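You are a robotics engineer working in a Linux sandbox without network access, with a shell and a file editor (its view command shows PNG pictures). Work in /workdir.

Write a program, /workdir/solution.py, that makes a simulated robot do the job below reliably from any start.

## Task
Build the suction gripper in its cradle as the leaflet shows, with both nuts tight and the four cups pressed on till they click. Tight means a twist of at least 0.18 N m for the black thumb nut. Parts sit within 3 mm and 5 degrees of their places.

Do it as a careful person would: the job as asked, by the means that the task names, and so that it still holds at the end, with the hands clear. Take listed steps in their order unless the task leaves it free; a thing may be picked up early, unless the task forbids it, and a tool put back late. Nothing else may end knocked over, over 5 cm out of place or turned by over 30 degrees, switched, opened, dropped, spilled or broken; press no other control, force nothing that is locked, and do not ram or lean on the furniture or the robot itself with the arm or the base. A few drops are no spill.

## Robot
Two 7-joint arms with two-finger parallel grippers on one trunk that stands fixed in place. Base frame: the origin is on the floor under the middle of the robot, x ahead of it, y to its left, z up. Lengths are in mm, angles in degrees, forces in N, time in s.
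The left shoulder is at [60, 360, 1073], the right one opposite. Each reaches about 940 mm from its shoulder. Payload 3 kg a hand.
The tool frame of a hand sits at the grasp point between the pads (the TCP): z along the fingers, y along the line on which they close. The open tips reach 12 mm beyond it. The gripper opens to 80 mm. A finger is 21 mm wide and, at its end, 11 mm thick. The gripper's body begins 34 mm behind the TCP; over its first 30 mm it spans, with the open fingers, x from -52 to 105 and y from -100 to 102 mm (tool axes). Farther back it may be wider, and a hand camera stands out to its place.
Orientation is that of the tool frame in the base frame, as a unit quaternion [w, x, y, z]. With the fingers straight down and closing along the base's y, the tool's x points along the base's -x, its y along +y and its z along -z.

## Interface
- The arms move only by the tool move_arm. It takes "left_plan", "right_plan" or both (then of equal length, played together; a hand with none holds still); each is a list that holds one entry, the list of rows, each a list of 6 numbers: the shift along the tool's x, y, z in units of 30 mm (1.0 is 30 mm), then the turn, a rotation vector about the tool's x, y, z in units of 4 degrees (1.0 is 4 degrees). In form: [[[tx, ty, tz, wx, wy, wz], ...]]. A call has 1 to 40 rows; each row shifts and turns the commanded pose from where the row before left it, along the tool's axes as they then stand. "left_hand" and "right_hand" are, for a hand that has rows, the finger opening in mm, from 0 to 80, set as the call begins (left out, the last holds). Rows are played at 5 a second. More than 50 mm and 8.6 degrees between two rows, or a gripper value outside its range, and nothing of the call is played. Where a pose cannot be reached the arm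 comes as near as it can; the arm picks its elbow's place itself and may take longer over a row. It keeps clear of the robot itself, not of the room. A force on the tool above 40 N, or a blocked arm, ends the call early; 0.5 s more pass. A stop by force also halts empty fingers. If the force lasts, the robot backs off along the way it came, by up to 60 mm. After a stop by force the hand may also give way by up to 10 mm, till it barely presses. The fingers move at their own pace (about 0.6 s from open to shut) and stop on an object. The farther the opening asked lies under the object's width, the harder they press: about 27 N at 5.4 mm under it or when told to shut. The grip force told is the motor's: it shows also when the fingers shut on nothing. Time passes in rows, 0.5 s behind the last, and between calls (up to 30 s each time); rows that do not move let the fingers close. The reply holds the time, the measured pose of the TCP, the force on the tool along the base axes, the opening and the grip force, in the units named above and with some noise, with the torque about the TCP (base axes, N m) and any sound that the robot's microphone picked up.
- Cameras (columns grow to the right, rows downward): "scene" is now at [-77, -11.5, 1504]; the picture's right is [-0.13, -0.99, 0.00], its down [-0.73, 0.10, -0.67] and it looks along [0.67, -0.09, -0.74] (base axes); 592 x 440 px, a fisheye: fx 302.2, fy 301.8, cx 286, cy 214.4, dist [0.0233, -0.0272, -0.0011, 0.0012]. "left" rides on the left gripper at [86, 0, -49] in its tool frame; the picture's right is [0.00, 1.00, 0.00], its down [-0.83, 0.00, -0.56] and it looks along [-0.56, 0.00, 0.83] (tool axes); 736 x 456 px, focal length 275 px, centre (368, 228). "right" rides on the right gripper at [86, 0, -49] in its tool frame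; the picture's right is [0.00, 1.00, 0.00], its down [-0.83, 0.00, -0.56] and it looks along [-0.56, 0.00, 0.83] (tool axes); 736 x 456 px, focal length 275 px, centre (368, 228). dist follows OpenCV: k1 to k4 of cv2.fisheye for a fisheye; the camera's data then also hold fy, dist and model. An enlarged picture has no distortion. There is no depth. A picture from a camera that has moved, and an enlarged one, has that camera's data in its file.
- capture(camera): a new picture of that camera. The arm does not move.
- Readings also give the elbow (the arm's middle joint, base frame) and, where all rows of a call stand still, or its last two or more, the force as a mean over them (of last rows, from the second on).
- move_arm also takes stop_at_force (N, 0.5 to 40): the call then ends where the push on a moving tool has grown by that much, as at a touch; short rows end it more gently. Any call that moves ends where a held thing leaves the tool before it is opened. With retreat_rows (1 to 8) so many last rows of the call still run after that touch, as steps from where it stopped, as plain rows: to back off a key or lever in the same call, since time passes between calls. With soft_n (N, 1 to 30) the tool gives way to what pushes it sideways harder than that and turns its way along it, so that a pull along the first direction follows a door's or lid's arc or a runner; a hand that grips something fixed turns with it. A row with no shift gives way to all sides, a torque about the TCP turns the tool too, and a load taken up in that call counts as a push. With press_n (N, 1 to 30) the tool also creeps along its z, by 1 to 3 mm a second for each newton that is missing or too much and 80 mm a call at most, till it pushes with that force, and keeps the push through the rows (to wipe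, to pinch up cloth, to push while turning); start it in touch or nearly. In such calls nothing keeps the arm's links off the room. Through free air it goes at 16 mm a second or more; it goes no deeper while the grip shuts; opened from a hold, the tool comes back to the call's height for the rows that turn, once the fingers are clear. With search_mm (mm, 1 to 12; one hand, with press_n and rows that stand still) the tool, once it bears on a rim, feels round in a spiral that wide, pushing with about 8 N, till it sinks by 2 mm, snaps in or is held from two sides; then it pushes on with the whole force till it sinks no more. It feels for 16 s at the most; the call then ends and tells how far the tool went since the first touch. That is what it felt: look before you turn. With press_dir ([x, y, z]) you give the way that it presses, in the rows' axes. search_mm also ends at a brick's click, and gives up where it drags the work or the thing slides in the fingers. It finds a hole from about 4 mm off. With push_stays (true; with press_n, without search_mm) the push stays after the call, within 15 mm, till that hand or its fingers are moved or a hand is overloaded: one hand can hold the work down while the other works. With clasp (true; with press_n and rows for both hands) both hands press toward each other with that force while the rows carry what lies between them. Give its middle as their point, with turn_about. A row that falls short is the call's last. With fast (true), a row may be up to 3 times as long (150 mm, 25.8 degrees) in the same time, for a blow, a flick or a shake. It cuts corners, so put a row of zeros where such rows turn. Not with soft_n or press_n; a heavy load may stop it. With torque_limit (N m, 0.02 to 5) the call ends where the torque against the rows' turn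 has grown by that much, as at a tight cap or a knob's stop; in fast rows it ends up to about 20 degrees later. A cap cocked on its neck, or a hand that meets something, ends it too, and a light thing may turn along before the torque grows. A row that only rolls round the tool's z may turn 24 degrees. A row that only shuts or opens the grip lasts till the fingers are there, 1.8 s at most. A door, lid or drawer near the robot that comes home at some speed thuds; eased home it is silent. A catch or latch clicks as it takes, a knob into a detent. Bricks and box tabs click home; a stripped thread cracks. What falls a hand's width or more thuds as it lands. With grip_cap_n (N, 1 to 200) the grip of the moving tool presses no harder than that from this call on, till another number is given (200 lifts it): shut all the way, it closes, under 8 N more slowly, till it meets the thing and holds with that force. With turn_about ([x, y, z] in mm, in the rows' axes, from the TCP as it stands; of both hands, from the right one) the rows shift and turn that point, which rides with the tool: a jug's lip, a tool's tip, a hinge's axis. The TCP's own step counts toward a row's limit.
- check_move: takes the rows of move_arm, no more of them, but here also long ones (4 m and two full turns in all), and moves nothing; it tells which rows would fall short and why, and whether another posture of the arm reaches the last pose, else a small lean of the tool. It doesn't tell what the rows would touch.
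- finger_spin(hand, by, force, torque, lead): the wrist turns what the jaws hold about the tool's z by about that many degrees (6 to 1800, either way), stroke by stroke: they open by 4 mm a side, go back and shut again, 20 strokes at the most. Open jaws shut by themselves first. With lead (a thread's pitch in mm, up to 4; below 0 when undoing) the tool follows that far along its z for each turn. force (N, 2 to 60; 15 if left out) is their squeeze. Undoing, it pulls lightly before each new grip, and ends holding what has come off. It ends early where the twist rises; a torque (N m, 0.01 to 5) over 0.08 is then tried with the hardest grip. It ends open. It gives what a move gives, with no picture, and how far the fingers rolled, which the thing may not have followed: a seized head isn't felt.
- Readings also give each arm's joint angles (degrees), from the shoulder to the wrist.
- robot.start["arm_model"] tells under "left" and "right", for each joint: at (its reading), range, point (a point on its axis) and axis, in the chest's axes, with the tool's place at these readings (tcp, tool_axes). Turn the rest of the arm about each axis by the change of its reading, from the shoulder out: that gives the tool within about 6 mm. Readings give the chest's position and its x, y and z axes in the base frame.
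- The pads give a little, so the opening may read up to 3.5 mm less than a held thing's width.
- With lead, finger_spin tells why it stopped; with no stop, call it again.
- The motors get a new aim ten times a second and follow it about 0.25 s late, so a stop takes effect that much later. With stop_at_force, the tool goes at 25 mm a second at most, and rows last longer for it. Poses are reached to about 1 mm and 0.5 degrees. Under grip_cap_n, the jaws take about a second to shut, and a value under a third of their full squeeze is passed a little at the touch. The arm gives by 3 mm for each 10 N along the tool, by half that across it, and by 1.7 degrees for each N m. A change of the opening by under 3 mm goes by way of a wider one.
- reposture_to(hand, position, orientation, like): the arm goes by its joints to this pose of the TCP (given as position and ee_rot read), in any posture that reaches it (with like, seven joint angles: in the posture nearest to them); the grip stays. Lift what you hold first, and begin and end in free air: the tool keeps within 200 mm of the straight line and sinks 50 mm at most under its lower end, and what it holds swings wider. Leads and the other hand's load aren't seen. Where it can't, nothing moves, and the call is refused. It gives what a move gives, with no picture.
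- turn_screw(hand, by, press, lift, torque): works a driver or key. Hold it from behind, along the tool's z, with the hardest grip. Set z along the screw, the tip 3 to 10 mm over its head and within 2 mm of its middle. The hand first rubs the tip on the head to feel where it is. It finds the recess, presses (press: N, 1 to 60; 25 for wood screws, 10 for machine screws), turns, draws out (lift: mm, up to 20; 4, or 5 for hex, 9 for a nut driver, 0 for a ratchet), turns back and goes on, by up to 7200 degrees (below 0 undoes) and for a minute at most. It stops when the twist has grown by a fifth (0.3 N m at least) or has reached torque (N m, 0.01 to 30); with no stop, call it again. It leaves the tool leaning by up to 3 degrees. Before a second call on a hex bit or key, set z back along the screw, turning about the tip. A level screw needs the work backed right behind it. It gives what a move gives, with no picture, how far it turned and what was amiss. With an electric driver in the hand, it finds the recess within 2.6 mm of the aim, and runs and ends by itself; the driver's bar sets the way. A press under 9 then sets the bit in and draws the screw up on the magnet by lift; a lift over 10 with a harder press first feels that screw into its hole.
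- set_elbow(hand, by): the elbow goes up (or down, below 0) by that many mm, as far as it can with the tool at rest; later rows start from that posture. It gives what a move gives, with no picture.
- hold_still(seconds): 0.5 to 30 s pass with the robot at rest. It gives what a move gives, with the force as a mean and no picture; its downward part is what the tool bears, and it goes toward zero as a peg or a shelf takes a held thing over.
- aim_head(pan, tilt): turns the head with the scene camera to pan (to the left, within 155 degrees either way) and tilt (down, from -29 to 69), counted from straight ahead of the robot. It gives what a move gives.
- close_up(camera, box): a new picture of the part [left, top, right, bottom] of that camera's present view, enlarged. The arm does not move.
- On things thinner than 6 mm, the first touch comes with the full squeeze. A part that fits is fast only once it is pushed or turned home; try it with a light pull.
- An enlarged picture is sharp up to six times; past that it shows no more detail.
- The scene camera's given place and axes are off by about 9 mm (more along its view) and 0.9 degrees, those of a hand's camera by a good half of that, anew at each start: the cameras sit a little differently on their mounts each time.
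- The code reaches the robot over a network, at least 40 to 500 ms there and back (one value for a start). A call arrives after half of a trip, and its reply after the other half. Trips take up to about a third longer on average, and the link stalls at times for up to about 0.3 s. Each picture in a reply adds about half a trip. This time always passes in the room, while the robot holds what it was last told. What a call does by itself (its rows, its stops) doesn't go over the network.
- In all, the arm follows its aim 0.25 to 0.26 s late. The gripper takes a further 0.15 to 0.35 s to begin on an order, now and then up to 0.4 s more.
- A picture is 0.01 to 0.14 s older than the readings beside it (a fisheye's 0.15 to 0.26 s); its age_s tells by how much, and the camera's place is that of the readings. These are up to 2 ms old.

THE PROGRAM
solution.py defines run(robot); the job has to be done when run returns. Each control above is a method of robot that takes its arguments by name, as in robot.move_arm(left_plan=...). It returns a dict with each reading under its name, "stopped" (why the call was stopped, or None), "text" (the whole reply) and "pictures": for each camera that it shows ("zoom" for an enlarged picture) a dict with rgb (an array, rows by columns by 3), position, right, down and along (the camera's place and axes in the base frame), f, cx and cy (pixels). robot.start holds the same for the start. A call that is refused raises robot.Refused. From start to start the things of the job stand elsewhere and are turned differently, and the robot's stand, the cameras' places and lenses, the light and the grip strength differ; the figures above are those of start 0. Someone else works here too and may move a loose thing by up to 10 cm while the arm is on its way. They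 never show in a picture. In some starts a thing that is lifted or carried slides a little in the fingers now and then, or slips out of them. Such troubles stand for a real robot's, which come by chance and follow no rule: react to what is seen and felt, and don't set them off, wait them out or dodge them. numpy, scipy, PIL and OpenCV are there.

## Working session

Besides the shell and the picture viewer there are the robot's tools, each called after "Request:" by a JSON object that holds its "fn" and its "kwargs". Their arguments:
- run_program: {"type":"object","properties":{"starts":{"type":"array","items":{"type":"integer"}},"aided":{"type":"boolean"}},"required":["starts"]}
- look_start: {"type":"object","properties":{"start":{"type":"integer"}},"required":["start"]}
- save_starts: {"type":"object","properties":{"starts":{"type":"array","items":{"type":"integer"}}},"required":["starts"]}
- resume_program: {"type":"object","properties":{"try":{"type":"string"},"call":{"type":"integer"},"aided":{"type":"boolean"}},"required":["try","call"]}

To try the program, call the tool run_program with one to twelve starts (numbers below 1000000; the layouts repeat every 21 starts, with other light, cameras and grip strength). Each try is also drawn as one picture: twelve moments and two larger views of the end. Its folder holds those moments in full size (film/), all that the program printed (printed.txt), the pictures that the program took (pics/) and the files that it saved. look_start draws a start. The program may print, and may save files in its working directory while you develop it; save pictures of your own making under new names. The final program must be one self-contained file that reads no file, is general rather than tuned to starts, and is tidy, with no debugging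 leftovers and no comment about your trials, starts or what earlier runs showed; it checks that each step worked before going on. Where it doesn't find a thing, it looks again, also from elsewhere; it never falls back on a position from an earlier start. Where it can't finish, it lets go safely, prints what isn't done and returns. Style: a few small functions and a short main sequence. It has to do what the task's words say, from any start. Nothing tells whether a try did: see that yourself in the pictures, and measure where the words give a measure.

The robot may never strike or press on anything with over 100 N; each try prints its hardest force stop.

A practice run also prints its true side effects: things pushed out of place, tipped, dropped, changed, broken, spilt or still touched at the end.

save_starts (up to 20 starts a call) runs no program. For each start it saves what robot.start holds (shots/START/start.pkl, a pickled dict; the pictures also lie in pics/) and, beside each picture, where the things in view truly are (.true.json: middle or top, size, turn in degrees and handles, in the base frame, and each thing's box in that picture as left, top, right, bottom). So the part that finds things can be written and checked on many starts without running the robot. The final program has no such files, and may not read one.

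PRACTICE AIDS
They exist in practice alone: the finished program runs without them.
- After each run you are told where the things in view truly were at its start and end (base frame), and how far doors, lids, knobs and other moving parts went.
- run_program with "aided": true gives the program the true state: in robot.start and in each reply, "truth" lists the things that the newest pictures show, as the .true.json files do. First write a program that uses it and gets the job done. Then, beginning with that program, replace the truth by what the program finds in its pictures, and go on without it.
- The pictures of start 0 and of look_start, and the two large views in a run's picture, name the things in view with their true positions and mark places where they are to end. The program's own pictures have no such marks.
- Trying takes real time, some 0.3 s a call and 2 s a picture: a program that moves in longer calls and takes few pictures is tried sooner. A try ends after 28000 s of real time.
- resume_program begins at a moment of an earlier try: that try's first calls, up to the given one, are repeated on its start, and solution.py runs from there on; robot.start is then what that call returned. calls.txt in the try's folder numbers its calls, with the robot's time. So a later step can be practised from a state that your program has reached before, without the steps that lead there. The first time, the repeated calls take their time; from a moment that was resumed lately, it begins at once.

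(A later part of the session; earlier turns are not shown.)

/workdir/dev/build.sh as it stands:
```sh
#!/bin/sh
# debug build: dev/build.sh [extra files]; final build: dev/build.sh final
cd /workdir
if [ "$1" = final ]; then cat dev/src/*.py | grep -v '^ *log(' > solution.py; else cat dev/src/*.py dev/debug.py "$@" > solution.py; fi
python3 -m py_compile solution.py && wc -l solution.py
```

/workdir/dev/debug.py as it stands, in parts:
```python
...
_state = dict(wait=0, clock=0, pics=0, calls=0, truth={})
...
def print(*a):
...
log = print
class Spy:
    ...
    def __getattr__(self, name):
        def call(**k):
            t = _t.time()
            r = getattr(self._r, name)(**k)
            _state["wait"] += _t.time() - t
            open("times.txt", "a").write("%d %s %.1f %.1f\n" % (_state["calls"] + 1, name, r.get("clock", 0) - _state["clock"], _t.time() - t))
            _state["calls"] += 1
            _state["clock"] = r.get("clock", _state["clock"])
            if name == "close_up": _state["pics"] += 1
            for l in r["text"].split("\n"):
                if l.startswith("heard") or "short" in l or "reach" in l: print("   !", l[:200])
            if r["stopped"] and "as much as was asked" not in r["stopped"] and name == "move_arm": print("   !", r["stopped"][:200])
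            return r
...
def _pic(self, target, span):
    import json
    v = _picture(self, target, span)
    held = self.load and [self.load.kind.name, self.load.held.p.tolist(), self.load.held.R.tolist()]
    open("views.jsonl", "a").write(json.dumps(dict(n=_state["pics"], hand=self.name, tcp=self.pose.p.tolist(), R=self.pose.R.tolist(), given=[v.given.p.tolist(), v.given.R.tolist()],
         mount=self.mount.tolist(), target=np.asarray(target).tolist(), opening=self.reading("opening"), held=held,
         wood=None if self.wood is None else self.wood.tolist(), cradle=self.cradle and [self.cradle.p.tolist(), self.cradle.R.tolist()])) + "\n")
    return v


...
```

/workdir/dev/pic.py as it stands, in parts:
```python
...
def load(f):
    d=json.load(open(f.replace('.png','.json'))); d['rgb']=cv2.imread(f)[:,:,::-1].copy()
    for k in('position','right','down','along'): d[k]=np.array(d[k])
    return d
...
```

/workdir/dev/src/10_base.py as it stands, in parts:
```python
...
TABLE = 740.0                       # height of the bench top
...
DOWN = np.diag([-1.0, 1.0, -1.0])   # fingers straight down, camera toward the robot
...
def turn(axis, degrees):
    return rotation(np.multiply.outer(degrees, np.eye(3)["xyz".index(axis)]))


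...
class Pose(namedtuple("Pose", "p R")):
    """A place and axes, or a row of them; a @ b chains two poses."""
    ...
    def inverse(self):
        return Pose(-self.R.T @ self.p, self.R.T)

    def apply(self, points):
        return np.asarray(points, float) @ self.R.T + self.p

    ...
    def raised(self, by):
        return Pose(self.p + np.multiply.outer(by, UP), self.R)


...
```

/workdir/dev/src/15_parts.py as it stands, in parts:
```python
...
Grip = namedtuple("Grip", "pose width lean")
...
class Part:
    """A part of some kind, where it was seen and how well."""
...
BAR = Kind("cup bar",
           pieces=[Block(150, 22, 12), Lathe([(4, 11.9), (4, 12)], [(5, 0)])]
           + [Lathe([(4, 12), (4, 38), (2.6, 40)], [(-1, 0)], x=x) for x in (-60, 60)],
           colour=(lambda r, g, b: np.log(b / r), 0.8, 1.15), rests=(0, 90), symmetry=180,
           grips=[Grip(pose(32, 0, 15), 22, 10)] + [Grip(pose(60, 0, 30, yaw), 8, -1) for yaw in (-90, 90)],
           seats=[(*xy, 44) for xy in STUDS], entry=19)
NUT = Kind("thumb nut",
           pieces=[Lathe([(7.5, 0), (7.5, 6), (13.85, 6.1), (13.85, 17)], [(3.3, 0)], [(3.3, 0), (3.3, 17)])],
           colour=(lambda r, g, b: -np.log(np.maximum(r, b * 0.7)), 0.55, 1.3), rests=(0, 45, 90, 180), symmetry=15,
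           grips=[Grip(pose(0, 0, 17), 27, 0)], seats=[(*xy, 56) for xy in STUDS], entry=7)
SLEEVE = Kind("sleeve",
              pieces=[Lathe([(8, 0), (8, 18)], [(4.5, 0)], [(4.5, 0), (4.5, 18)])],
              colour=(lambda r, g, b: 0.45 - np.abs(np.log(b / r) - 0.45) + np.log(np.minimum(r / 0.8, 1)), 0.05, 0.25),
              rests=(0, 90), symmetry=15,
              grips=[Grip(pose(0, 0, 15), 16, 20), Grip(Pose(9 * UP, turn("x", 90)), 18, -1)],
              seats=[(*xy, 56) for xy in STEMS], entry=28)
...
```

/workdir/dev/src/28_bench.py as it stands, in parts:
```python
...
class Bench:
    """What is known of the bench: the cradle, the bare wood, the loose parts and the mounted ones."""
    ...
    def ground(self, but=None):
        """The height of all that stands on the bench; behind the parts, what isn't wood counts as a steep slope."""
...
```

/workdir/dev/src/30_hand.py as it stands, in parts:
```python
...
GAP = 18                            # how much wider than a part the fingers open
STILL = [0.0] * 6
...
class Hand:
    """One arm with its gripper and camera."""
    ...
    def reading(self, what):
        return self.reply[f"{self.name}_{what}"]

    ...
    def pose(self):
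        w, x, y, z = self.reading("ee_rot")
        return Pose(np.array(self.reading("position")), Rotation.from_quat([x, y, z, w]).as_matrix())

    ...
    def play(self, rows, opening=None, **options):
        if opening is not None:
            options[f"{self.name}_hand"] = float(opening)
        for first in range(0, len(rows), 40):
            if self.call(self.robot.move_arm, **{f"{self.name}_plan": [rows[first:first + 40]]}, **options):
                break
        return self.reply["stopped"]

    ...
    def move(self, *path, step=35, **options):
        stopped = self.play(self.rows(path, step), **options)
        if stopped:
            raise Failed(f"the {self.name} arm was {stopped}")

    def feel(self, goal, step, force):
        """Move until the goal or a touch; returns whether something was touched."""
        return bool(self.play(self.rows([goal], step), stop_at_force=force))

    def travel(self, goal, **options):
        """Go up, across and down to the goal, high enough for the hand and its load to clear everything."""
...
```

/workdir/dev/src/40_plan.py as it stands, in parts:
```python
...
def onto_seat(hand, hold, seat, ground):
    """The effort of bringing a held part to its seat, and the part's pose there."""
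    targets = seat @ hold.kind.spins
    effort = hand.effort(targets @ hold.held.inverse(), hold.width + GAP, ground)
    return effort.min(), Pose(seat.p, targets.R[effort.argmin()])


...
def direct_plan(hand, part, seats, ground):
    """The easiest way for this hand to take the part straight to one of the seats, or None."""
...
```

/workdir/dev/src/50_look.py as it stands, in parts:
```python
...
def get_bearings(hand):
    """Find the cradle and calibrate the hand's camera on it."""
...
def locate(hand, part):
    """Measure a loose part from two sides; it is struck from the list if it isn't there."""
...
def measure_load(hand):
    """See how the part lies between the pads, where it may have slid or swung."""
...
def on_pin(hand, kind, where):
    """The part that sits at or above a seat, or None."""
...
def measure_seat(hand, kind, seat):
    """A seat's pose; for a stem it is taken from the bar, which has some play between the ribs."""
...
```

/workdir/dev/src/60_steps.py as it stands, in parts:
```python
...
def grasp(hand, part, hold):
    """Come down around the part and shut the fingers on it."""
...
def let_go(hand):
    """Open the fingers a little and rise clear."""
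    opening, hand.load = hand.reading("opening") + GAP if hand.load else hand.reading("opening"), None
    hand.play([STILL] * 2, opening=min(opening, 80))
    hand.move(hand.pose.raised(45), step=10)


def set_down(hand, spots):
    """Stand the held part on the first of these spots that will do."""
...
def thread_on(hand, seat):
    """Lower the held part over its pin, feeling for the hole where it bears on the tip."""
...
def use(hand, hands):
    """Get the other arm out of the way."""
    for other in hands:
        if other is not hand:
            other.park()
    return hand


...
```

View /tmp/a.png

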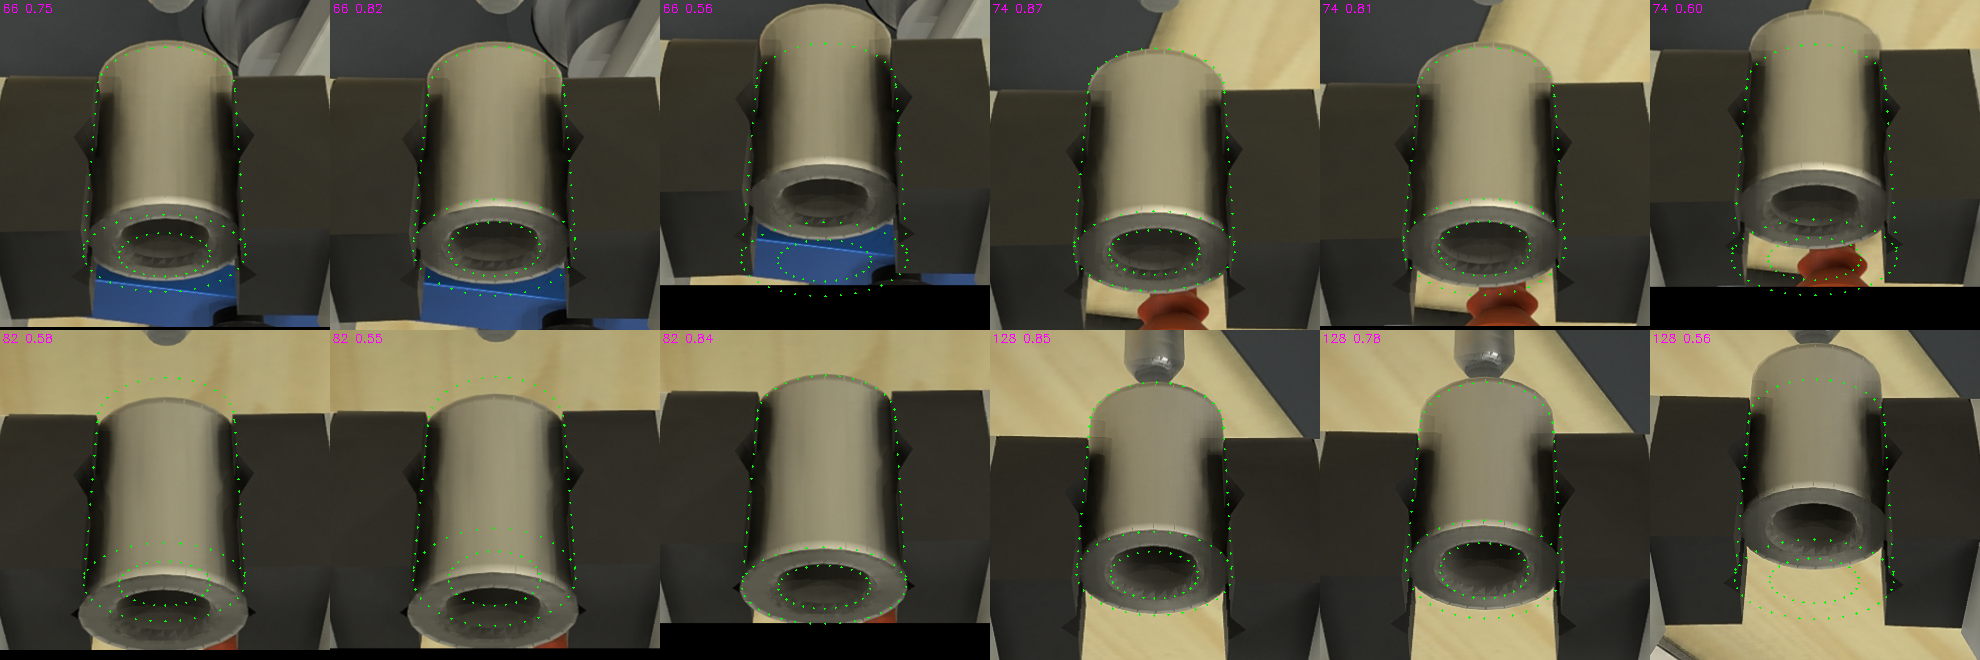

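```bash
cd /workdir && python3 - <<'E'
def sub(f,a,b,n=1):
    s=open(f).read(); assert a in s,(f,a); open(f,'w').write(s.replace(a,b,n))
f='dev/debug.py'
sub(f,'''            _state["calls"] += 1
''','''            _state["calls"] += 1
            if r.get("truth"): _state["truth"] = r["truth"]
            if name == "close_up": _state["seen"] = r.get("truth")
''')
sub(f,'r.get("clock", 0) - _state["clock"]','r.get("clock", _state["clock"]) - _state["clock"]')
sub(f,'held=held,','held=held, truth=_state.get("seen"),')
sub('dev/src/15_parts.py','Grip(pose(32, 0, 15), 22, 10)','Grip(pose(0, 0, 16.5), 22, 10)')
sub('dev/src/40_plan.py','effort = hand.effort(targets @ hold.held.inverse(), hold.width + GAP, ground)\n    return','effort = hand.effort(targets.raised(2) @ hold.held.inverse(), hold.width + GAP, ground)\n    return')
E
cat > dev/exp/e2.py <<'E'


def _things(robot):
    t = robot.start["truth"]
    if isinstance(t, dict): t = sum((v["things"] if isinstance(v, dict) else v for v in t.values()), []) if "things" not in t else t["things"]
    return t


def _truth_near(p):
    t = _state.get("seen") or []
    if isinstance(t, dict): t = t.get("things") or sum((v["things"] if isinstance(v, dict) else v for v in t.values()), [])
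    return min(((round(float(np.linalg.norm(np.array(x["centre"]) - p))), x["name"], x["centre"], x["tilt"], x["yaw"]) for x in t), default=None)


def _setup(robot, name):
    bench = Bench()
    hands = [Hand(robot, bench, n) for n in ("left", "right")]
    hand = use(hands[name == "right"], hands)
    get_bearings(hand)
    bench.bare[:] = True
    return bench, hand


def _take(hand, kind, xy, yaw=0):
    part = Part(kind, pose(*xy, TABLE, yaw)); hand.bench.loose.append(part)
    part = locate(hand, part)
    plan = direct_plan(hand, part, kind.seats[1:2], hand.bench.ground(but=part))
    grasp(hand, part, plan.hold)
    return plan


def _capture(hand, seat, offsets, search=()):
    kind = hand.load.kind
    effort, target = onto_seat(hand, hand.load, seat, hand.bench.ground())
    hand.travel((target @ hand.load.held.inverse()).raised(kind.entry + 14))
    measure_load(hand)
    tool = target @ hand.load.held.inverse()
    for k, off in enumerate([*offsets, *search]):
        t = Pose(tool.p + (*off, 0), tool.R)
        hand.move(t.raised(kind.entry + 8), step=8)
        hand.move(t.raised(kind.entry + 3), step=3)
        h = hand.pose.p - tool.raised(kind.entry + 3).p
        hand.feel(t.raised(-2), 1.5, 4)
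        log("CAP", kind.name, off, "hover", h, "end", hand.pose.p - tool.p, hand.reading("contact_force"))
        if k >= len(offsets):
            t0 = _state["clock"]
            hand.play([STILL] * 8, press_n=10, search_mm=4)
            log("   SEARCH", round(_state["clock"] - t0), hand.pose.p - tool.p, hand.reading("contact_force"), hand.reply["stopped"], hand.reply["text"].split("\n")[-1][-100:])
        hand.move(hand.pose.raised(tool.p[2] + kind.entry + 6 - hand.pose.p[2]), step=5)
        if k >= len(offsets):
            measure_load(hand); tool = target @ hand.load.held.inverse()


def _bar(robot):
    bench, hand = _setup(robot, "left")
    _take(hand, BAR, (654, 284), 57)
    seat = hand.cradle @ pose(*BAR.seats[1])
    _capture(hand, seat, [(0, 0), (1, 0), (-1, 0), (2, 0), (-2, 0), (0, 1), (0, -1), (0, 2), (0, -2)], [(3, 0), (-2, 2), (0, -3)])
    thread_on(hand, seat); let_go(hand)
    log(on_pin(hand, BAR, seat) is not None)


def _probe(robot):
    bench, hand = _setup(robot, "left")
    _take(hand, BAR, (643, 253), -57)
    seat = hand.cradle @ pose(*BAR.seats[1])
    thread_on(hand, seat); let_go(hand)
    stem = hand.cradle.apply((-60, 78, 84))
    for yaw, pts in ((0, [(-25, -40), (-35, -40), (-45, -40), (-55, -40), (-35, -70), (-45, -70), (-28, -95), (-38, -95), (-45, -24), (-45, 0), (-60, 0)]),
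                     (180, [(25, 40), (35, 40), (45, 40), (60, 40), (35, 70), (45, 70), (80, 28), (100, 28), (60, 0), (90, 0), (110, 0)])):
        R = turn("z", -yaw * 0.9) @ DOWN
        for k, xy in enumerate(pts):
            at = lambda z: Pose(stem - R @ np.array([*xy, z]), R)
            if k == 0: hand.travel(at(0), opening=30)
            hand.move(at(-26), step=20)
            hit = hand.feel(at(-69), 4, 3)
            log("PROBE", xy, hit, hand.pose.inverse().apply(stem), hand.reading("contact_force"), hand.reading("moment"))
            hand.move(at(-26), step=20)


def _track(robot):
    bench, hand = _setup(robot, "left")
    for spot, yaw in (((700, 300), 0), ((740, 60), -90)):
        for trial in range(2):
            start = Pose(np.array([*spot, 900.]), turn("z", yaw) @ DOWN)
            hand.move(Pose(start.p + (-80 * (-1) ** trial, 60, 30), start.R), start)
            cmd = hand.pose.p.copy(); R = hand.pose.R
            log("TRACK", spot, "arrive", hand.pose.p - start.p)
            seq = [(0, 0, -3)] * 4 + [(0, 0, 0)] + [(0.4, 0, 0)] * 4 + [(-0.4, 0, 0)] * 4 + [(0.4, 0, -2)] * 2 + [(0, 0.4, -2)] * 2 + [(0, 0, -2)] * 2
            out = []
            for d in seq:
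                cmd = cmd + d
                hand.play([[*(R.T @ np.array(d) / 30).tolist(), 0, 0, 0]] + [STILL] * 2)
                out.append(tuple((hand.pose.p - cmd).round(1)))
            log("   ", out)
    part = Part(SLEEVE, pose(633, 437, TABLE)); bench.loose.append(part)
    for off in (0, 2, -3):
        part = locate(hand, part)
        log("truth", _truth_near(part.middle))
        plan = direct_plan(hand, part, SLEEVE.seats[1:2], bench.ground(but=part))
        hold = plan.hold._replace(tool=plan.hold.tool @ pose(off, 0, 0))
        grasp(hand, part, hold)
        hand.move(hand.pose.raised(25), step=10)
        measure_load(hand)
        t = _truth_near(hand.pose.p)
        log("GROOVE", off, t, t and hand.pose.inverse().apply(t[2]))
        hand.move(hand.pose.raised(-24.5), step=5)
        let_go(hand); bench.loose.append(part)


def _nut(robot):
    bench, hand = _setup(robot, "left")
    _take(hand, BAR, (654, 284), 57)
    seat = hand.cradle @ pose(*BAR.seats[1])
    thread_on(hand, seat); let_go(hand)
    bench.mounted.append(on_pin(hand, BAR, seat))
    _take(hand, SLEEVE, (633, 437))
    seat = measure_seat(hand, SLEEVE, SLEEVE.seats[1])
    _capture(hand, seat, [(0, 0), (1.5, 0), (0, -1.5), (-2.5, 0), (0, 2.5)], [(3.5, 0), (-2, -3)])
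    set_down(hand, [np.array((633, 437))])
    _take(hand, NUT, (612, 333))
    seat = hand.cradle @ pose(*NUT.seats[1])
    _capture(hand, seat, [(0, 0), (1, 0), (0, -1), (-2, 0), (0, 2), (3, 0), (0, -3), (-4, 0), (0, 0)], [(3.5, 0)])


def _run(robot):
    import builtins
    p = robot.start["left_position"]
    log(p, str(robot.start["truth"])[:300])
    beam = [x for x in _things(robot) if "cup bar" in x["name"]]
    if any(abs(x["centre"][1] - 253) < 3 for x in beam): return _probe(robot)
    k = int(sum(np.asarray(robot.start["pictures"]["left"]["rgb"]).ravel()[:5000].tolist())) 
    log(k)
    return _WHICH[_which(robot)](robot)
E
python3 - <<'E'
import pickle
for s in (1,):
    d=pickle.load(open(f'/workdir/shots/{s}/start.pkl','rb')); print(d.keys()); print(d['pictures']['scene']['position'])
E
```

```text
dict_keys(['stopped', 'text', 'clock', 'left_position', 'left_ee_rot', 'left_contact_force', 'left_moment', 'left_opening', 'left_finger_force', 'left_joint angles', 'left_elbow', 'right_position', 'right_ee_rot', 'right_contact_force', 'right_moment', 'right_opening', 'right_finger_force', 'right_joint angles', 'right_elbow', 'chest position', 'chest axes', 'head pan, tilt', 'pictures', 'arm_model'])
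[ -84.3    9.4 1494.1]
```

Request:
{"fn": "save_starts", "kwargs": {"starts": [22,43]}}

```text
shots/22: start.pkl, pics/000_scene.true.json, pics/000_right.true.json, pics/000_left.true.json
shots/43: start.pkl, pics/000_scene.true.json, pics/000_right.true.json, pics/000_left.true.json
```

```bash
cd /workdir && python3 - <<'E'
import pickle,json,glob
for s in (1,22,43,2):
    d=pickle.load(open(f'/workdir/shots/{s}/start.pkl','rb')); print(s,d['pictures']['scene']['position'],d['left_position'],d['chest position'],d['head pan, tilt'])
    T={}
    for f in glob.glob(f'/workdir/shots/{s}/pics/*.true.json'):
        for t in json.load(open(f))['things']: T[(t['name'][-3:],tuple(t['centre']))]=t['yaw']
    print(sorted(T.items()))
E
```

```text
1 [ -84.3    9.4 1494.1] [519.9, 267.0, 1059.6] [0.0, 0.1, 1073.1] [6.7, 54.3]
[(('bar', (654.0, 284.0, 760.0)), -33.0), (('bar', (680.0, -96.0, 760.0)), -89.0), (('cup', (702.0, -305.0, 756.0)), -87.0), (('cup', (855.0, -89.0, 756.0)), -85.0), (('cup', (875.0, -304.0, 756.0)), 3.0), (('cup', (885.0, -171.0, 756.0)), -5.0), (('eam', (714.0, 83.0, 775.0)), -90.0), (('eve', (599.0, 34.0, 749.0)), 48.0), (('eve', (633.0, 437.0, 749.0)), 156.0), (('eve', (756.0, 232.0, 749.0)), -132.0), (('eve', (789.0, 335.0, 757.0)), 117.0), (('nut', (612.0, 333.0, 748.0)), -168.0), (('nut', (623.0, -230.0, 748.0)), -65.0)]
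22 [ -79.2   -4.9 1498.2] [498.5, 243.4, 1084.1] [-0.1, -0.0, 1072.9] [-3.3, 50.9]
[(('bar', (654.0, 284.0, 760.0)), -33.0), (('bar', (680.0, -96.0, 760.0)), -89.0), (('cup', (702.0, -305.0, 756.0)), -87.0), (('cup', (855.0, -89.0, 756.0)), -85.0), (('cup', (875.0, -304.0, 756.0)), 3.0), (('cup', (885.0, -171.0, 756.0)), -5.0), (('eam', (714.0, 83.0, 775.0)), -90.0), (('eve', (599.0, 34.0, 749.0)), 48.0), (('eve', (633.0, 437.0, 749.0)), 156.0), (('eve', (756.0, 232.0, 749.0)), -132.0), (('eve', (789.0, 335.0, 757.0)), 117.0), (('nut', (612.0, 333.0, 748.0)), -168.0), (('nut', (623.0, -230.0, 748.0)), -65.0)]
43 [ -96.4   34.3 1489.1] [440.1, 303.3, 1025.6] [0.0, 0.0, 1072.9] [26.9, 58.0]
[(('bar', (654.0, 284.0, 760.0)), -33.0), (('bar', (680.0, -96.0, 760.0)), -89.0), (('cup', (702.0, -305.0, 756.0)), -87.0), (('cup', (855.0, -89.0, 756.0)), -85.0), (('cup', (875.0, -304.0, 756.0)), 3.0), (('cup', (885.0, -171.0, 756.0)), -5.0), (('eam', (714.0, 83.0, 775.0)), -90.0), (('eve', (599.0, 34.0, 749.0)), 48.0), (('eve', (632.0, 437.0, 749.0)), 156.0), (('eve', (755.0, 232.0, 749.0)), -132.0), (('eve', (788.0, 335.0, 757.0)), 117.0), (('nut', (611.0, 333.0, 748.0)), -168.0), (('nut', (623.0, -230.0, 748.0)), -65.0)]
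2 [ -71.7    9.8 1512.3] [503.1, 117.5, 1061.4] [0.0, -0.0, 1072.9] [6.1, 42.3]
[(('bar', (643.0, 253.0, 760.0)), -147.0), (('bar', (649.0, -239.0, 760.0)), -83.0), (('cup', (561.0, -366.0, 756.0)), 87.0), (('cup', (561.0, -111.0, 756.0)), -90.0), (('cup', (675.0, -405.0, 756.0)), 78.0), (('cup', (842.0, -229.0, 756.0)), -161.0), (('eam', (714.0, -59.0, 775.0)), -90.0), (('eve', (599.0, 43.0, 749.0)), 121.0), (('eve', (600.0, 194.0, 749.0)), -91.0), (('eve', (785.0, 205.0, 757.0)), -133.0), (('eve', (828.0, 194.0, 757.0)), 147.0), (('nut', (620.0, 87.0, 748.0)), -55.0), (('nut', (718.0, -465.0, 748.0)), 86.0)]
```

```bash
cd /workdir && python3 - <<'E'
s=open('dev/exp/e2.py').read()
s=s[:s.index('def _run(robot):')]+'''def _run(robot):
    x = robot.start["left_position"][0]
    log(str(robot.start["truth"])[:200])
    min(((519.9, _bar), (498.5, _track), (440.1, _nut), (503.1, _probe)), key=lambda e: abs(e[0] - x))[1](robot)
'''
open('dev/exp/e2.py','w').write(s)
E
dev/build.sh dev/exp/e2.py
```

```text
1283 solution.py
```

Request:
{"fn": "run_program", "kwargs": {"starts": [1,22,43,2], "aided": true}}

```text
start 1: the program ran to its end; ended at 175 s after 76 calls; force stops 0; side effects: lifter bar0 is still touched; picture: runs/014_start1/film.png
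truly, at the start (base frame, mm): cup bar middle [654.0, 284.0, 760.0], turned -33.0 degrees; white sleeve middle [756.0, 232.0, 749.0], turned -132.0 degrees; white sleeve middle [789.0, 335.0, 757.0], turned 117.0 degrees; cup bar middle [680.0, -96.0, 760.0], turned -89.0 degrees; white sleeve middle [599.0, 34.0, 749.0], turned 48.0 degrees; white sleeve middle [633.0, 437.0, 749.0], turned 156.0 degrees; black thumb nut middle [612.0, 333.0, 748.0], turned -168.0 degrees; orange suction cup middle [875.0, -304.0, 756.0], turned 3.0 degrees; orange suction cup middle [885.0, -171.0, 756.0], turned -5.0 degrees; black thumb nut middle [623.0, -230.0, 748.0], turned -65.0 degrees; orange suction cup middle [702.0, -305.0, 756.0], turned -87.0 degrees; orange suction cup middle [855.0, -89.0, 756.0], turned -85.0 degrees; gripper beam middle [714.0, 83.0, 775.0], turned -90.0 degrees
truly, at the end (base frame, mm): cup bar middle [715.0, 158.0, 828.0], turned 90.0 degrees; white sleeve middle [756.0, 232.0, 749.0], turned -132.0 degrees; white sleeve middle [789.0, 335.0, 757.0], turned 117.0 degrees; cup bar middle [680.0, -96.0, 760.0], turned -89.0 degrees; white sleeve middle [599.0, 34.0, 749.0], turned 48.0 degrees; white sleeve middle [633.0, 437.0, 749.0], turned 156.0 degrees; black thumb nut middle [612.0, 333.0, 748.0], turned -168.0 degrees; orange suction cup middle [875.0, -304.0, 756.0], turned 3.0 degrees; orange suction cup middle [885.0, -171.0, 756.0], turned -5.0 degrees; black thumb nut middle [623.0, -230.0, 748.0], turned -65.0 degrees; orange suction cup middle [702.0, -305.0, 756.0], turned -87.0 degrees; orange suction cup middle [855.0, -89.0, 756.0], turned -85.0 degrees; gripper beam middle [714.0, 86.0, 779.0], turned -89.0 degrees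; gripper leaflet middle [1066.0, 73.0, 873.0], turned -91.0 degrees
py", line 1150, in run
    _run(Spy(robot))
    ~~~~^^^^^^^^^^^^
  File "solution.py", line 1283, in _run
    min(((519.9, _bar), (498.5, _track), (440.1, _nut), (503.1, _probe)), key=lambda e: abs(e[0] - x))[1](robot)
    ~~~~~~~~~~~~~~~~~~~~~~~~~~~~~~~~~~~~~~~~~~~~~~~~~~~~~~~~~~~~~~~~~~~~~~~~~~~~~~~~~~~~~~~~~~~~~~~~~~~~~^^^^^^^
  File "solution.py", line 1213, in _bar
    thread_on(hand, seat); let_go(hand)
    ~~~~~~~~~^^^^^^^^^^^^
  File "solution.py", line 963, in thread_on
    raise Failed(f"the {kind.name} did not go onto its pin")
<run_path>.Failed: the cup bar did not go onto its pin

start 22: the program ran to its end; ended at 222 s after 133 calls; force stops 0; side effects: none; picture: runs/014_start22/film.png
truly, at the start (base frame, mm): cup bar middle [654.0, 284.0, 760.0], turned -33.0 degrees; white sleeve middle [756.0, 232.0, 749.0], turned -132.0 degrees; white sleeve middle [789.0, 335.0, 757.0], turned 117.0 degrees; cup bar middle [680.0, -96.0, 760.0], turned -89.0 degrees; white sleeve middle [599.0, 34.0, 749.0], turned 48.0 degrees; white sleeve middle [633.0, 437.0, 749.0], turned 156.0 degrees; black thumb nut middle [612.0, 333.0, 748.0], turned -168.0 degrees; orange suction cup middle [875.0, -304.0, 756.0], turned 3.0 degrees; orange suction cup middle [885.0, -171.0, 756.0], turned -5.0 degrees; black thumb nut middle [623.0, -230.0, 748.0], turned -65.0 degrees; orange suction cup middle [702.0, -305.0, 756.0], turned -87.0 degrees; orange suction cup middle [855.0, -89.0, 756.0], turned -85.0 degrees; gripper beam middle [714.0, 83.0, 775.0], turned -90.0 degrees
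truly, at the end (base frame, mm): cup bar middle [654.0, 284.0, 760.0], turned -33.0 degrees; white sleeve middle [756.0, 232.0, 749.0], turned -132.0 degrees; white sleeve middle [789.0, 335.0, 757.0], turned 117.0 degrees; cup bar middle [680.0, -96.0, 760.0], turned -89.0 degrees; white sleeve middle [599.0, 34.0, 749.0], turned 48.0 degrees; white sleeve middle [631.0, 433.0, 749.0], turned 158.0 degrees; black thumb nut middle [612.0, 333.0, 748.0], turned -168.0 degrees; orange suction cup middle [875.0, -304.0, 756.0], turned 3.0 degrees; orange suction cup middle [885.0, -171.0, 756.0], turned -5.0 degrees; black thumb nut middle [623.0, -230.0, 748.0], turned -65.0 degrees; orange suction cup middle [702.0, -305.0, 756.0], turned -87.0 degrees; orange suction cup middle [855.0, -89.0, 756.0], turned -85.0 degrees; gripper beam middle [714.0, 83.0, 775.0], turned -90.0 degrees

start 43: the program ran to its end; ended at 108 s after 41 calls; force stops 0; side effects: none; picture: runs/014_start43/film.png
truly, at the start (base frame, mm): cup bar middle [654.0, 284.0, 760.0], turned -33.0 degrees; white sleeve middle [755.0, 232.0, 749.0], turned -132.0 degrees; white sleeve middle [788.0, 335.0, 757.0], turned 117.0 degrees; cup bar middle [680.0, -96.0, 760.0], turned -89.0 degrees; white sleeve middle [599.0, 34.0, 749.0], turned 48.0 degrees; white sleeve middle [632.0, 437.0, 749.0], turned 156.0 degrees; black thumb nut middle [611.0, 333.0, 748.0], turned -168.0 degrees; orange suction cup middle [875.0, -304.0, 756.0], turned 3.0 degrees; orange suction cup middle [885.0, -171.0, 756.0], turned -5.0 degrees; black thumb nut middle [623.0, -230.0, 748.0], turned -65.0 degrees; orange suction cup middle [702.0, -305.0, 756.0], turned -87.0 degrees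; orange suction cup middle [855.0, -89.0, 756.0], turned -85.0 degrees; gripper beam middle [714.0, 83.0, 775.0], turned -90.0 degrees
truly, at the end (base frame, mm): cup bar middle [714.0, 161.0, 804.0], turned 90.0 degrees; white sleeve middle [755.0, 232.0, 749.0], turned -132.0 degrees; white sleeve middle [788.0, 335.0, 757.0], turned 117.0 degrees; cup bar middle [680.0, -96.0, 760.0], turned -89.0 degrees; white sleeve middle [599.0, 34.0, 749.0], turned 48.0 degrees; white sleeve middle [632.0, 437.0, 749.0], turned 156.0 degrees; black thumb nut middle [611.0, 333.0, 748.0], turned -168.0 degrees; orange suction cup middle [875.0, -304.0, 756.0], turned 3.0 degrees; orange suction cup middle [885.0, -171.0, 756.0], turned -5.0 degrees; black thumb nut middle [623.0, -230.0, 748.0], turned -65.0 degrees; orange suction cup middle [702.0, -305.0, 756.0], turned -87.0 degrees; orange suction cup middle [855.0, -89.0, 756.0], turned -85.0 degrees; gripper beam middle [714.0, 83.0, 775.0], turned -90.0 degrees; gripper leaflet middle [1066.0, 73.0, 873.0], turned -91.0 degrees
    ~~~~~~~~~^^^^^^^^^^^^^^^^^^^^^^^^^^^^^^^^^^^^^^^^^^^^^^^^^^^^^^^^^^^^^^^^^^^^^^^^^^^^^^^^^^^^^^^^^^^^^^^^^^
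  File "solution.py", line 638, in move
    stopped = self.play(self.rows(path, step), **options)
  File "solution.py", line 623, in play
    if self.call(self.robot.move_arm, **{f"{self.name}_plan": [rows[first:first + 40]]}, **options):
       ~~~~~~~~~^^^^^^^^^^^^^^^^^^^^^^^^^^^^^^^^^^^^^^^^^^^^^^^^^^^^^^^^^^^^^^^^^^^^^^^^^^^^^^^^^^^
  File "solution.py", line 616, in call
    raise Failed(f"the {kind.name} has left the fingers")
<run_path>.Failed: the sleeve has left the fingers

start 2: the program ran to its end; ended at 47 s after 20 calls; force stops 0; side effects: lifter bar0 is still touched; picture: runs/014_start2/film.png
truly, at the start (base frame, mm): cup bar middle [643.0, 253.0, 760.0], turned -147.0 degrees; white sleeve middle [599.0, 43.0, 749.0], turned 121.0 degrees; white sleeve middle [785.0, 205.0, 757.0], turned -133.0 degrees; cup bar middle [649.0, -239.0, 760.0], turned -83.0 degrees; white sleeve middle [600.0, 194.0, 749.0], turned -91.0 degrees; white sleeve middle [828.0, 194.0, 757.0], turned 147.0 degrees; black thumb nut middle [620.0, 87.0, 748.0], turned -55.0 degrees; orange suction cup middle [561.0, -366.0, 756.0], turned 87.0 degrees; orange suction cup middle [561.0, -111.0, 756.0], turned -90.0 degrees; black thumb nut middle [718.0, -465.0, 748.0], turned 86.0 degrees; orange suction cup middle [842.0, -229.0, 756.0], turned -161.0 degrees; orange suction cup middle [675.0, -405.0, 756.0], turned 78.0 degrees; gripper beam middle [714.0, -59.0, 775.0], turned -90.0 degrees
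truly, at the end (base frame, mm): cup bar middle [642.0, 253.0, 760.0], turned -147.0 degrees; white sleeve middle [599.0, 43.0, 749.0], turned 121.0 degrees; white sleeve middle [785.0, 205.0, 757.0], turned -133.0 degrees; cup bar middle [649.0, -239.0, 760.0], turned -83.0 degrees; white sleeve middle [600.0, 194.0, 749.0], turned -91.0 degrees; white sleeve middle [828.0, 194.0, 757.0], turned 147.0 degrees; black thumb nut middle [620.0, 87.0, 748.0], turned -55.0 degrees; orange suction cup middle [561.0, -366.0, 756.0], turned 87.0 degrees; orange suction cup middle [561.0, -111.0, 756.0], turned -90.0 degrees; black thumb nut middle [718.0, -465.0, 748.0], turned 86.0 degrees; orange suction cup middle [842.0, -229.0, 756.0], turned -161.0 degrees; orange suction cup middle [675.0, -405.0, 756.0], turned 78.0 degrees; gripper beam middle [714.0, -59.0, 775.0], turned -90.0 degrees
", line 1150, in run
    _run(Spy(robot))
    ~~~~^^^^^^^^^^^^
  File "solution.py", line 1283, in _run
    min(((519.9, _bar), (498.5, _track), (440.1, _nut), (503.1, _probe)), key=lambda e: abs(e[0] - x))[1](robot)
    ~~~~~~~~~~~~~~~~~~~~~~~~~~~~~~~~~~~~~~~~~~~~~~~~~~~~~~~~~~~~~~~~~~~~~~~~~~~~~~~~~~~~~~~~~~~~~~~~~~~~~^^^^^^^
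  File "solution.py", line 1221, in _probe
    thread_on(hand, seat); let_go(hand)
    ~~~~~~~~~^^^^^^^^^^^^
  File "solution.py", line 963, in thread_on
    raise Failed(f"the {kind.name} did not go onto its pin")
<run_path>.Failed: the cup bar did not go onto its pin
```

```bash
cd /workdir; for s in 1 22 43 2; do echo == $s; cut -c1-520 runs/013_start$s/log.txt | sed 's/ c[0-9]* p[0-9]* \[w[0-9]* r[0-9]* u[0-9]*\]//'; tail -1 runs/013_start$s/log.txt | cut -c1-40; done
```

```text
== 1
== 22
== 43
== 2cut: runs/013_start1/log.txt: No such file or directory
tail: cannot open 'runs/013_start1/log.txt' for reading: No such file or directory
cut: runs/013_start22/log.txt: No such file or directory
tail: cannot open 'runs/013_start22/log.txt' for reading: No such file or directory
cut: runs/013_start43/log.txt: No such file or directory
tail: cannot open 'runs/013_start43/log.txt' for reading: No such file or directory
cut: runs/013_start2/log.txt: No such file or directory
tail: cannot open 'runs/013_start2/log.txt' for reading: No such file or directory
```

```bash
cd /workdir; cat > dev/lg.sh <<'E'
#!/bin/sh
# dev/lg.sh run [width]
sed 's/ c[0-9]* \(p[0-9]*\) \[w[0-9]* r[0-9]* u[0-9]*\]/ \1/' /workdir/runs/$1/log.txt | grep -v '^ *File\|^ *~\|^    [a-z_]' | cut -c1-${2:-200}
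E
chmod +x dev/lg.sh; for s in 1 22 43 2; do echo == $s; dev/lg.sh 014_start$s 420; done
```

```text
== 1
   0 p0 [{'name': 'cup bar', 'centre': [654.0, 284.0, 760.0], 'size': [22.0, 150.0, 40.0], 'yaw': -33.0, 'tilt': 0, 'foot_top_z': [740.0, 780.0]}, {'name': 'white sleeve', 'centre': [756.0, 232.0, 749.0], 'si
  38 p7 locate cup bar 0.66 [(0.43,1) (0.50,0)] [653.39 284.3  759.51] 0.63
  42 p8 unmoved 0.69 [-0.01 -0.04 -0.08]
  47 p8 grasp [-0.65 -0.65  0.11] None
  48 p8 shut 21.70 20.90 [0.00 0.70 0.20]
  54 p9 load 0.63 0.63 [ 0.38 -0.24 -0.52] [-0.08  0.06 -0.28]
  63 p9 CAP cup bar (0,0) hover [-0.48  0.66  0.04] end [0.62 0.76 0.84] [-1.50 -0.90 0.80]
  72 p9 CAP cup bar (1,0) hover [ 0.32 -0.44  0.44] end [ 0.32 -0.04  0.94] [0.20 0.30 0.60]
  81 p9 CAP cup bar (-1,0) hover [-1.98 -0.04 -0.06] end [-0.28  0.46  1.24] [-0.20 0.40 1.20]
  88 p9 CAP cup bar (2,0) hover [ 1.52 -0.44  0.14] end [ 1.52 -0.24 18.94] [-0.70 -0.10 -1.40]
  94 p9 CAP cup bar (-2,0) hover [-3.08  0.06  0.54] end [-2.48  0.06 19.04] [-0.50 0.80 0.70]
 103 p9 CAP cup bar (0,1) hover [-0.48 -0.04  0.64] end [-0.38  1.56  0.64] [-0.10 -1.20 1.40]
 110 p9 CAP cup bar (0,-1) hover [-0.38 -0.64  0.34] end [ 0.42 -0.24 18.44] [-0.80 -0.80 -0.20]
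 116 p9 CAP cup bar (0,2) hover [-0.98  2.16  0.64] end [-0.48  2.26 19.14] [1.00 -0.70 -0.40]
 122 p9 CAP cup bar (0,-2) hover [ 0.42 -2.24 -0.16] end [ 0.32 -2.34 19.14] [0.60 0.00 -0.20]
 129 p9 CAP cup bar (3,0) hover [ 4.02  0.06 -0.16] end [ 3.12 -0.24 19.24] [-0.40 0.20 1.00]
 133 p9    ! stopped in row 8 (left hand): it sank and bears again, or is held from two sides; the commanded pose is now the measured one
 133 p9    SEARCH 4 [ 3.82 -0.94  0.04] [0.30 -0.90 0.10] stopped in row 8 (left hand): it sank and bears again, or is held from two sides; the commanded pose is now the measured one and): it sank and bears again, or is held from two sides; the commanded pose is now the measured one
 135 p10 load 0.62 0.62 [ 0.1  -0.1   0.06] [ 0.07  0.3  -0.06]
 141 p10 CAP cup bar (-2,2) hover [-2.6   2.78 -0.52] end [-1.2   1.98 12.18] [0.20 0.20 -1.10]
 160 p10    SEARCH 19 [-1.2   2.08 -0.92] [1.50 1.10 5.20] None head pan, tilt: [6.7, 54.3]
 163 p11 load 0.63 0.63 [-0.05  0.14 -1.19] [-0.14  0.22 -0.03]
 168 p11 CAP cup bar (0,-3) hover [ 0.4  -3.21  0.16] end [ 0.8  -3.31 19.46] [-0.20 -0.40 0.70]
 172 p11    ! stopped in row 8 (left hand): it sank and bears again, or is held from two sides; the commanded pose is now the measured one
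 172 p11    SEARCH 4 [ 1.2  -2.51  0.16] [0.10 -0.40 1.50] stopped in row 8 (left hand): it sank and bears again, or is held from two sides; the commanded pose is now the measured one and): it sank and bears again, or is held from two sides; the commanded pose is now the measured one
 174 p12 load 0.63 0.63 [ 0.02 -0.04 -0.11] [ 0.08  0.12 -0.  ]
 174 p12 Traceback (most recent call last):
<run_path>.Failed: the cup bar did not go onto its pin

== 22
   0 p0 [{'name': 'cup bar', 'centre': [654.0, 284.0, 760.0], 'size': [22.0, 150.0, 40.0], 'yaw': -33.0, 'tilt': 0, 'foot_top_z': [740.0, 780.0]}, {'name': 'white sleeve', 'centre': [756.0, 232.0, 749.0], 'si
  32 p5 TRACK (700,300) arrive [ 0.3  0.4 -0.4]
  56 p5     [(-0.10,-1.10,0.90) (-1.10,0.30,1.00) (-1.10,0.10,2.00) (-1.10,0.20,1.10) (-1.20,0.20,1.10) (-0.50,0.20,1.40) (0.20,0.10,-0.10) (-0.10,1.20,0.20) (-0.50,1.20,0.20) (-0.10,1.20,0.20) (0.30,1.20,0.20) (-0.10,1.00,0.50) (0.30,1.00,0.50) (0.00,0.10,0.30) (0.50,0.00,1.10) (0.10,0.70,0.30) (0.10,0.10,0.30) (-0.20,1.40,0.40) (1.00,1.20,0.80)]
  59 p5 TRACK (700,300) arrive [-3.9  0.  -2.4]
  83 p5     [(0.20,0.80,2.10) (1.50,0.90,2.90) (1.30,-0.20,2.80) (1.10,-0.20,2.50) (1.10,-0.20,2.60) (2.00,-0.30,2.50) (2.50,-1.50,2.60) (2.10,-0.30,1.50) (2.40,-0.40,2.30) (2.80,-0.30,2.30) (3.20,-0.40,3.20) (2.50,-0.40,3.20) (3.00,-0.40,3.20) (2.30,-1.40,3.20) (2.00,-1.40,3.30) (3.00,-1.60,3.30) (2.50,-0.70,2.70) (2.70,-0.80,2.00) (2.70,-0.90,1.00)]
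  87 p5 TRACK (740,60) arrive [-1.3 -2.5 -0.4]
 111 p5     [(-0.10,1.30,0.00) (0.10,1.10,0.10) (0.60,1.20,0.60) (0.40,2.20,0.10) (0.40,2.20,0.30) (0.70,2.30,0.70) (1.60,2.30,0.80) (1.20,2.30,1.00) (0.80,2.30,0.90) (1.20,2.30,0.90) (1.50,2.20,1.70) (0.70,2.30,2.10) (1.20,3.20,0.70) (0.80,2.20,1.80) (1.20,2.00,1.20) (1.10,2.80,1.30) (0.90,2.30,2.10) (1.00,2.30,1.80) (1.30,3.40,1.10)]
 114 p5 TRACK (740,60) arrive [-2.6 -0.5 -1.5]
 138 p5     [(0.50,0.20,1.40) (0.70,0.10,1.30) (0.70,0.20,2.10) (1.50,-0.70,0.70) (1.50,-0.70,0.70) (1.10,-0.70,0.70) (1.70,-0.90,0.70) (1.30,-1.00,1.80) (1.30,-0.60,0.70) (1.70,-0.60,0.90) (1.20,-0.40,1.00) (1.50,-0.30,2.00) (1.90,-0.30,2.00) (1.70,-0.20,1.60) (1.00,-0.30,1.60) (1.30,-0.70,2.30) (2.40,0.00,2.30) (2.30,-0.10,2.20) (2.60,-0.10,2.40)]
 148 p7 locate sleeve 0.87 [(0.77,0) (0.51,0)] [632.55 437.03 748.96] 0.12
 148 p7 truth (0,white sleeve,[633.00 437.00 749.00],0,156.00)
 154 p8 unmoved 0.92 [0.06 0.01 0.05]
 158 p8 grasp [-1.24 -1.86  0.96] None
 160 p8 shut 15.20 31.10 [-0.60 -0.10 -0.50]
 161 p9 load 0.89 0.89 [-0.19 -0.06 -1.02] [0.02 0.04 0.  ]
 161 p9 GROOVE 0 (5,white sleeve,[633.00 436.00 775.00],0,156.00) [ 1.57 -0.09  4.3 ]
 176 p11 locate sleeve 0.86 [(0.89,0) (0.88,0) (0.65,0)] [633.03 435.59 748.98] 0.10
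 176 p11 truth (0,white sleeve,[633.00 436.00 749.00],0,156.00)
 182 p12 unmoved 0.93 [ 0.18 -0.01  0.11]
 186 p12 grasp [-1.98 -1.04  0.98] None
 188 p12 shut 15.00 31.10 [0.50 0.00 0.90]
 189 p13 load 0.65 0.65 [-0.   -0.04 -0.06] [-0.04  0.09 -0.  ]
 189 p13 GROOVE 2 (5,white sleeve,[632.00 435.00 773.00],0,157.00) [ 0.06 -0.12  5.2 ]
 204 p15 locate sleeve 0.87 [(0.91,1) (0.70,0) (0.70,0)] [632.15 433.96 749.19] 0.29
 204 p15 truth (0,white sleeve,[632.00 434.00 749.00],0,157.00)
 209 p16 unmoved 0.93 [ 0.12  0.25 -0.05]
 213 p16 grasp [-1.54 -0.78 -0.01] None
 215 p16 shut 14.60 31.20 [0.50 0.70 -0.60]
 216 p17 load 0.81 0.81 [ 0.14 -0.04  0.65] [-0.05  0.19  0.  ]
 216 p17 GROOVE -3 (8,white sleeve,[632.00 433.00 773.00],0,157.00) [4.27 0.39 6.72]
== 43
   0 p0 [{'name': 'cup bar', 'centre': [654.0, 284.0, 760.0], 'size': [22.0, 150.0, 40.0], 'yaw': -33.0, 'tilt': 0, 'foot_top_z': [740.0, 780.0]}, {'name': 'white sleeve', 'centre': [755.0, 232.0, 749.0], 'si
  40 p7 locate cup bar 0.72 [(0.56,1) (0.47,1)] [653.21 284.4  760.41] 1.12
  43 p8 unmoved 0.74 [ 0.23  0.12 -0.14]
  48 p8 grasp [ 1.04 -0.79 -0.19] None
  50 p8 shut 21.20 37.90 [-0.10 0.30 -0.50]
  56 p9 load 0.69 0.69 [-0.19 -0.21 -0.18] [ 0.   -0.31 -0.07]
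  59 p9   hover [-0.08 -0.11 -0.18]
  60 p9   hover [ 0.52 -0.01 -0.18]
  64 p9   felt [ 1.02 -0.01  0.12] [-0.60 -0.40 0.30] stopped
  80 p11 on_pin cup bar 0.72 [0.72 0.66 0.40 0.38 0.32] [ 0.38 78.35 44.05] 0.17 0.00
  90 p13 locate sleeve 0.87 [(0.66,0) (0.67,1)] [632.55 437.32 748.81] 0.23
  96 p14 unmoved 0.91 [-0.   -0.28  0.13]
 101 p14 grasp [ 0.26 -0.06 -0.1 ] None
 102 p14 shut 14.90 37.60 [0.00 -0.70 0.40]
 108 p14 Traceback (most recent call last):
<run_path>.Failed: the sleeve has left the fingers

== 2
   0 p0 [{'name': 'cup bar', 'centre': [643.0, 253.0, 760.0], 'size': [22.0, 150.0, 40.0], 'yaw': -147.0, 'tilt': 0, 'foot_top_z': [740.0, 780.0]}, {'name': 'white sleeve', 'centre': [599.0, 43.0, 749.0], 'si
  36 p7 locate cup bar 0.72 [(0.59,1) (0.56,2)] [642.72 253.51 759.26] 0.21
  42 p8 unmoved 0.77 [ 0.39 -0.41  0.32]
  46 p8 grasp [-0.29 -0.68  0.56] None
  47 p8 shut 21.40 23.50 [-0.10 -0.30 0.40]
  47 p8 Traceback (most recent call last):
<run_path>.Failed: the cup bar did not go onto its pin
```

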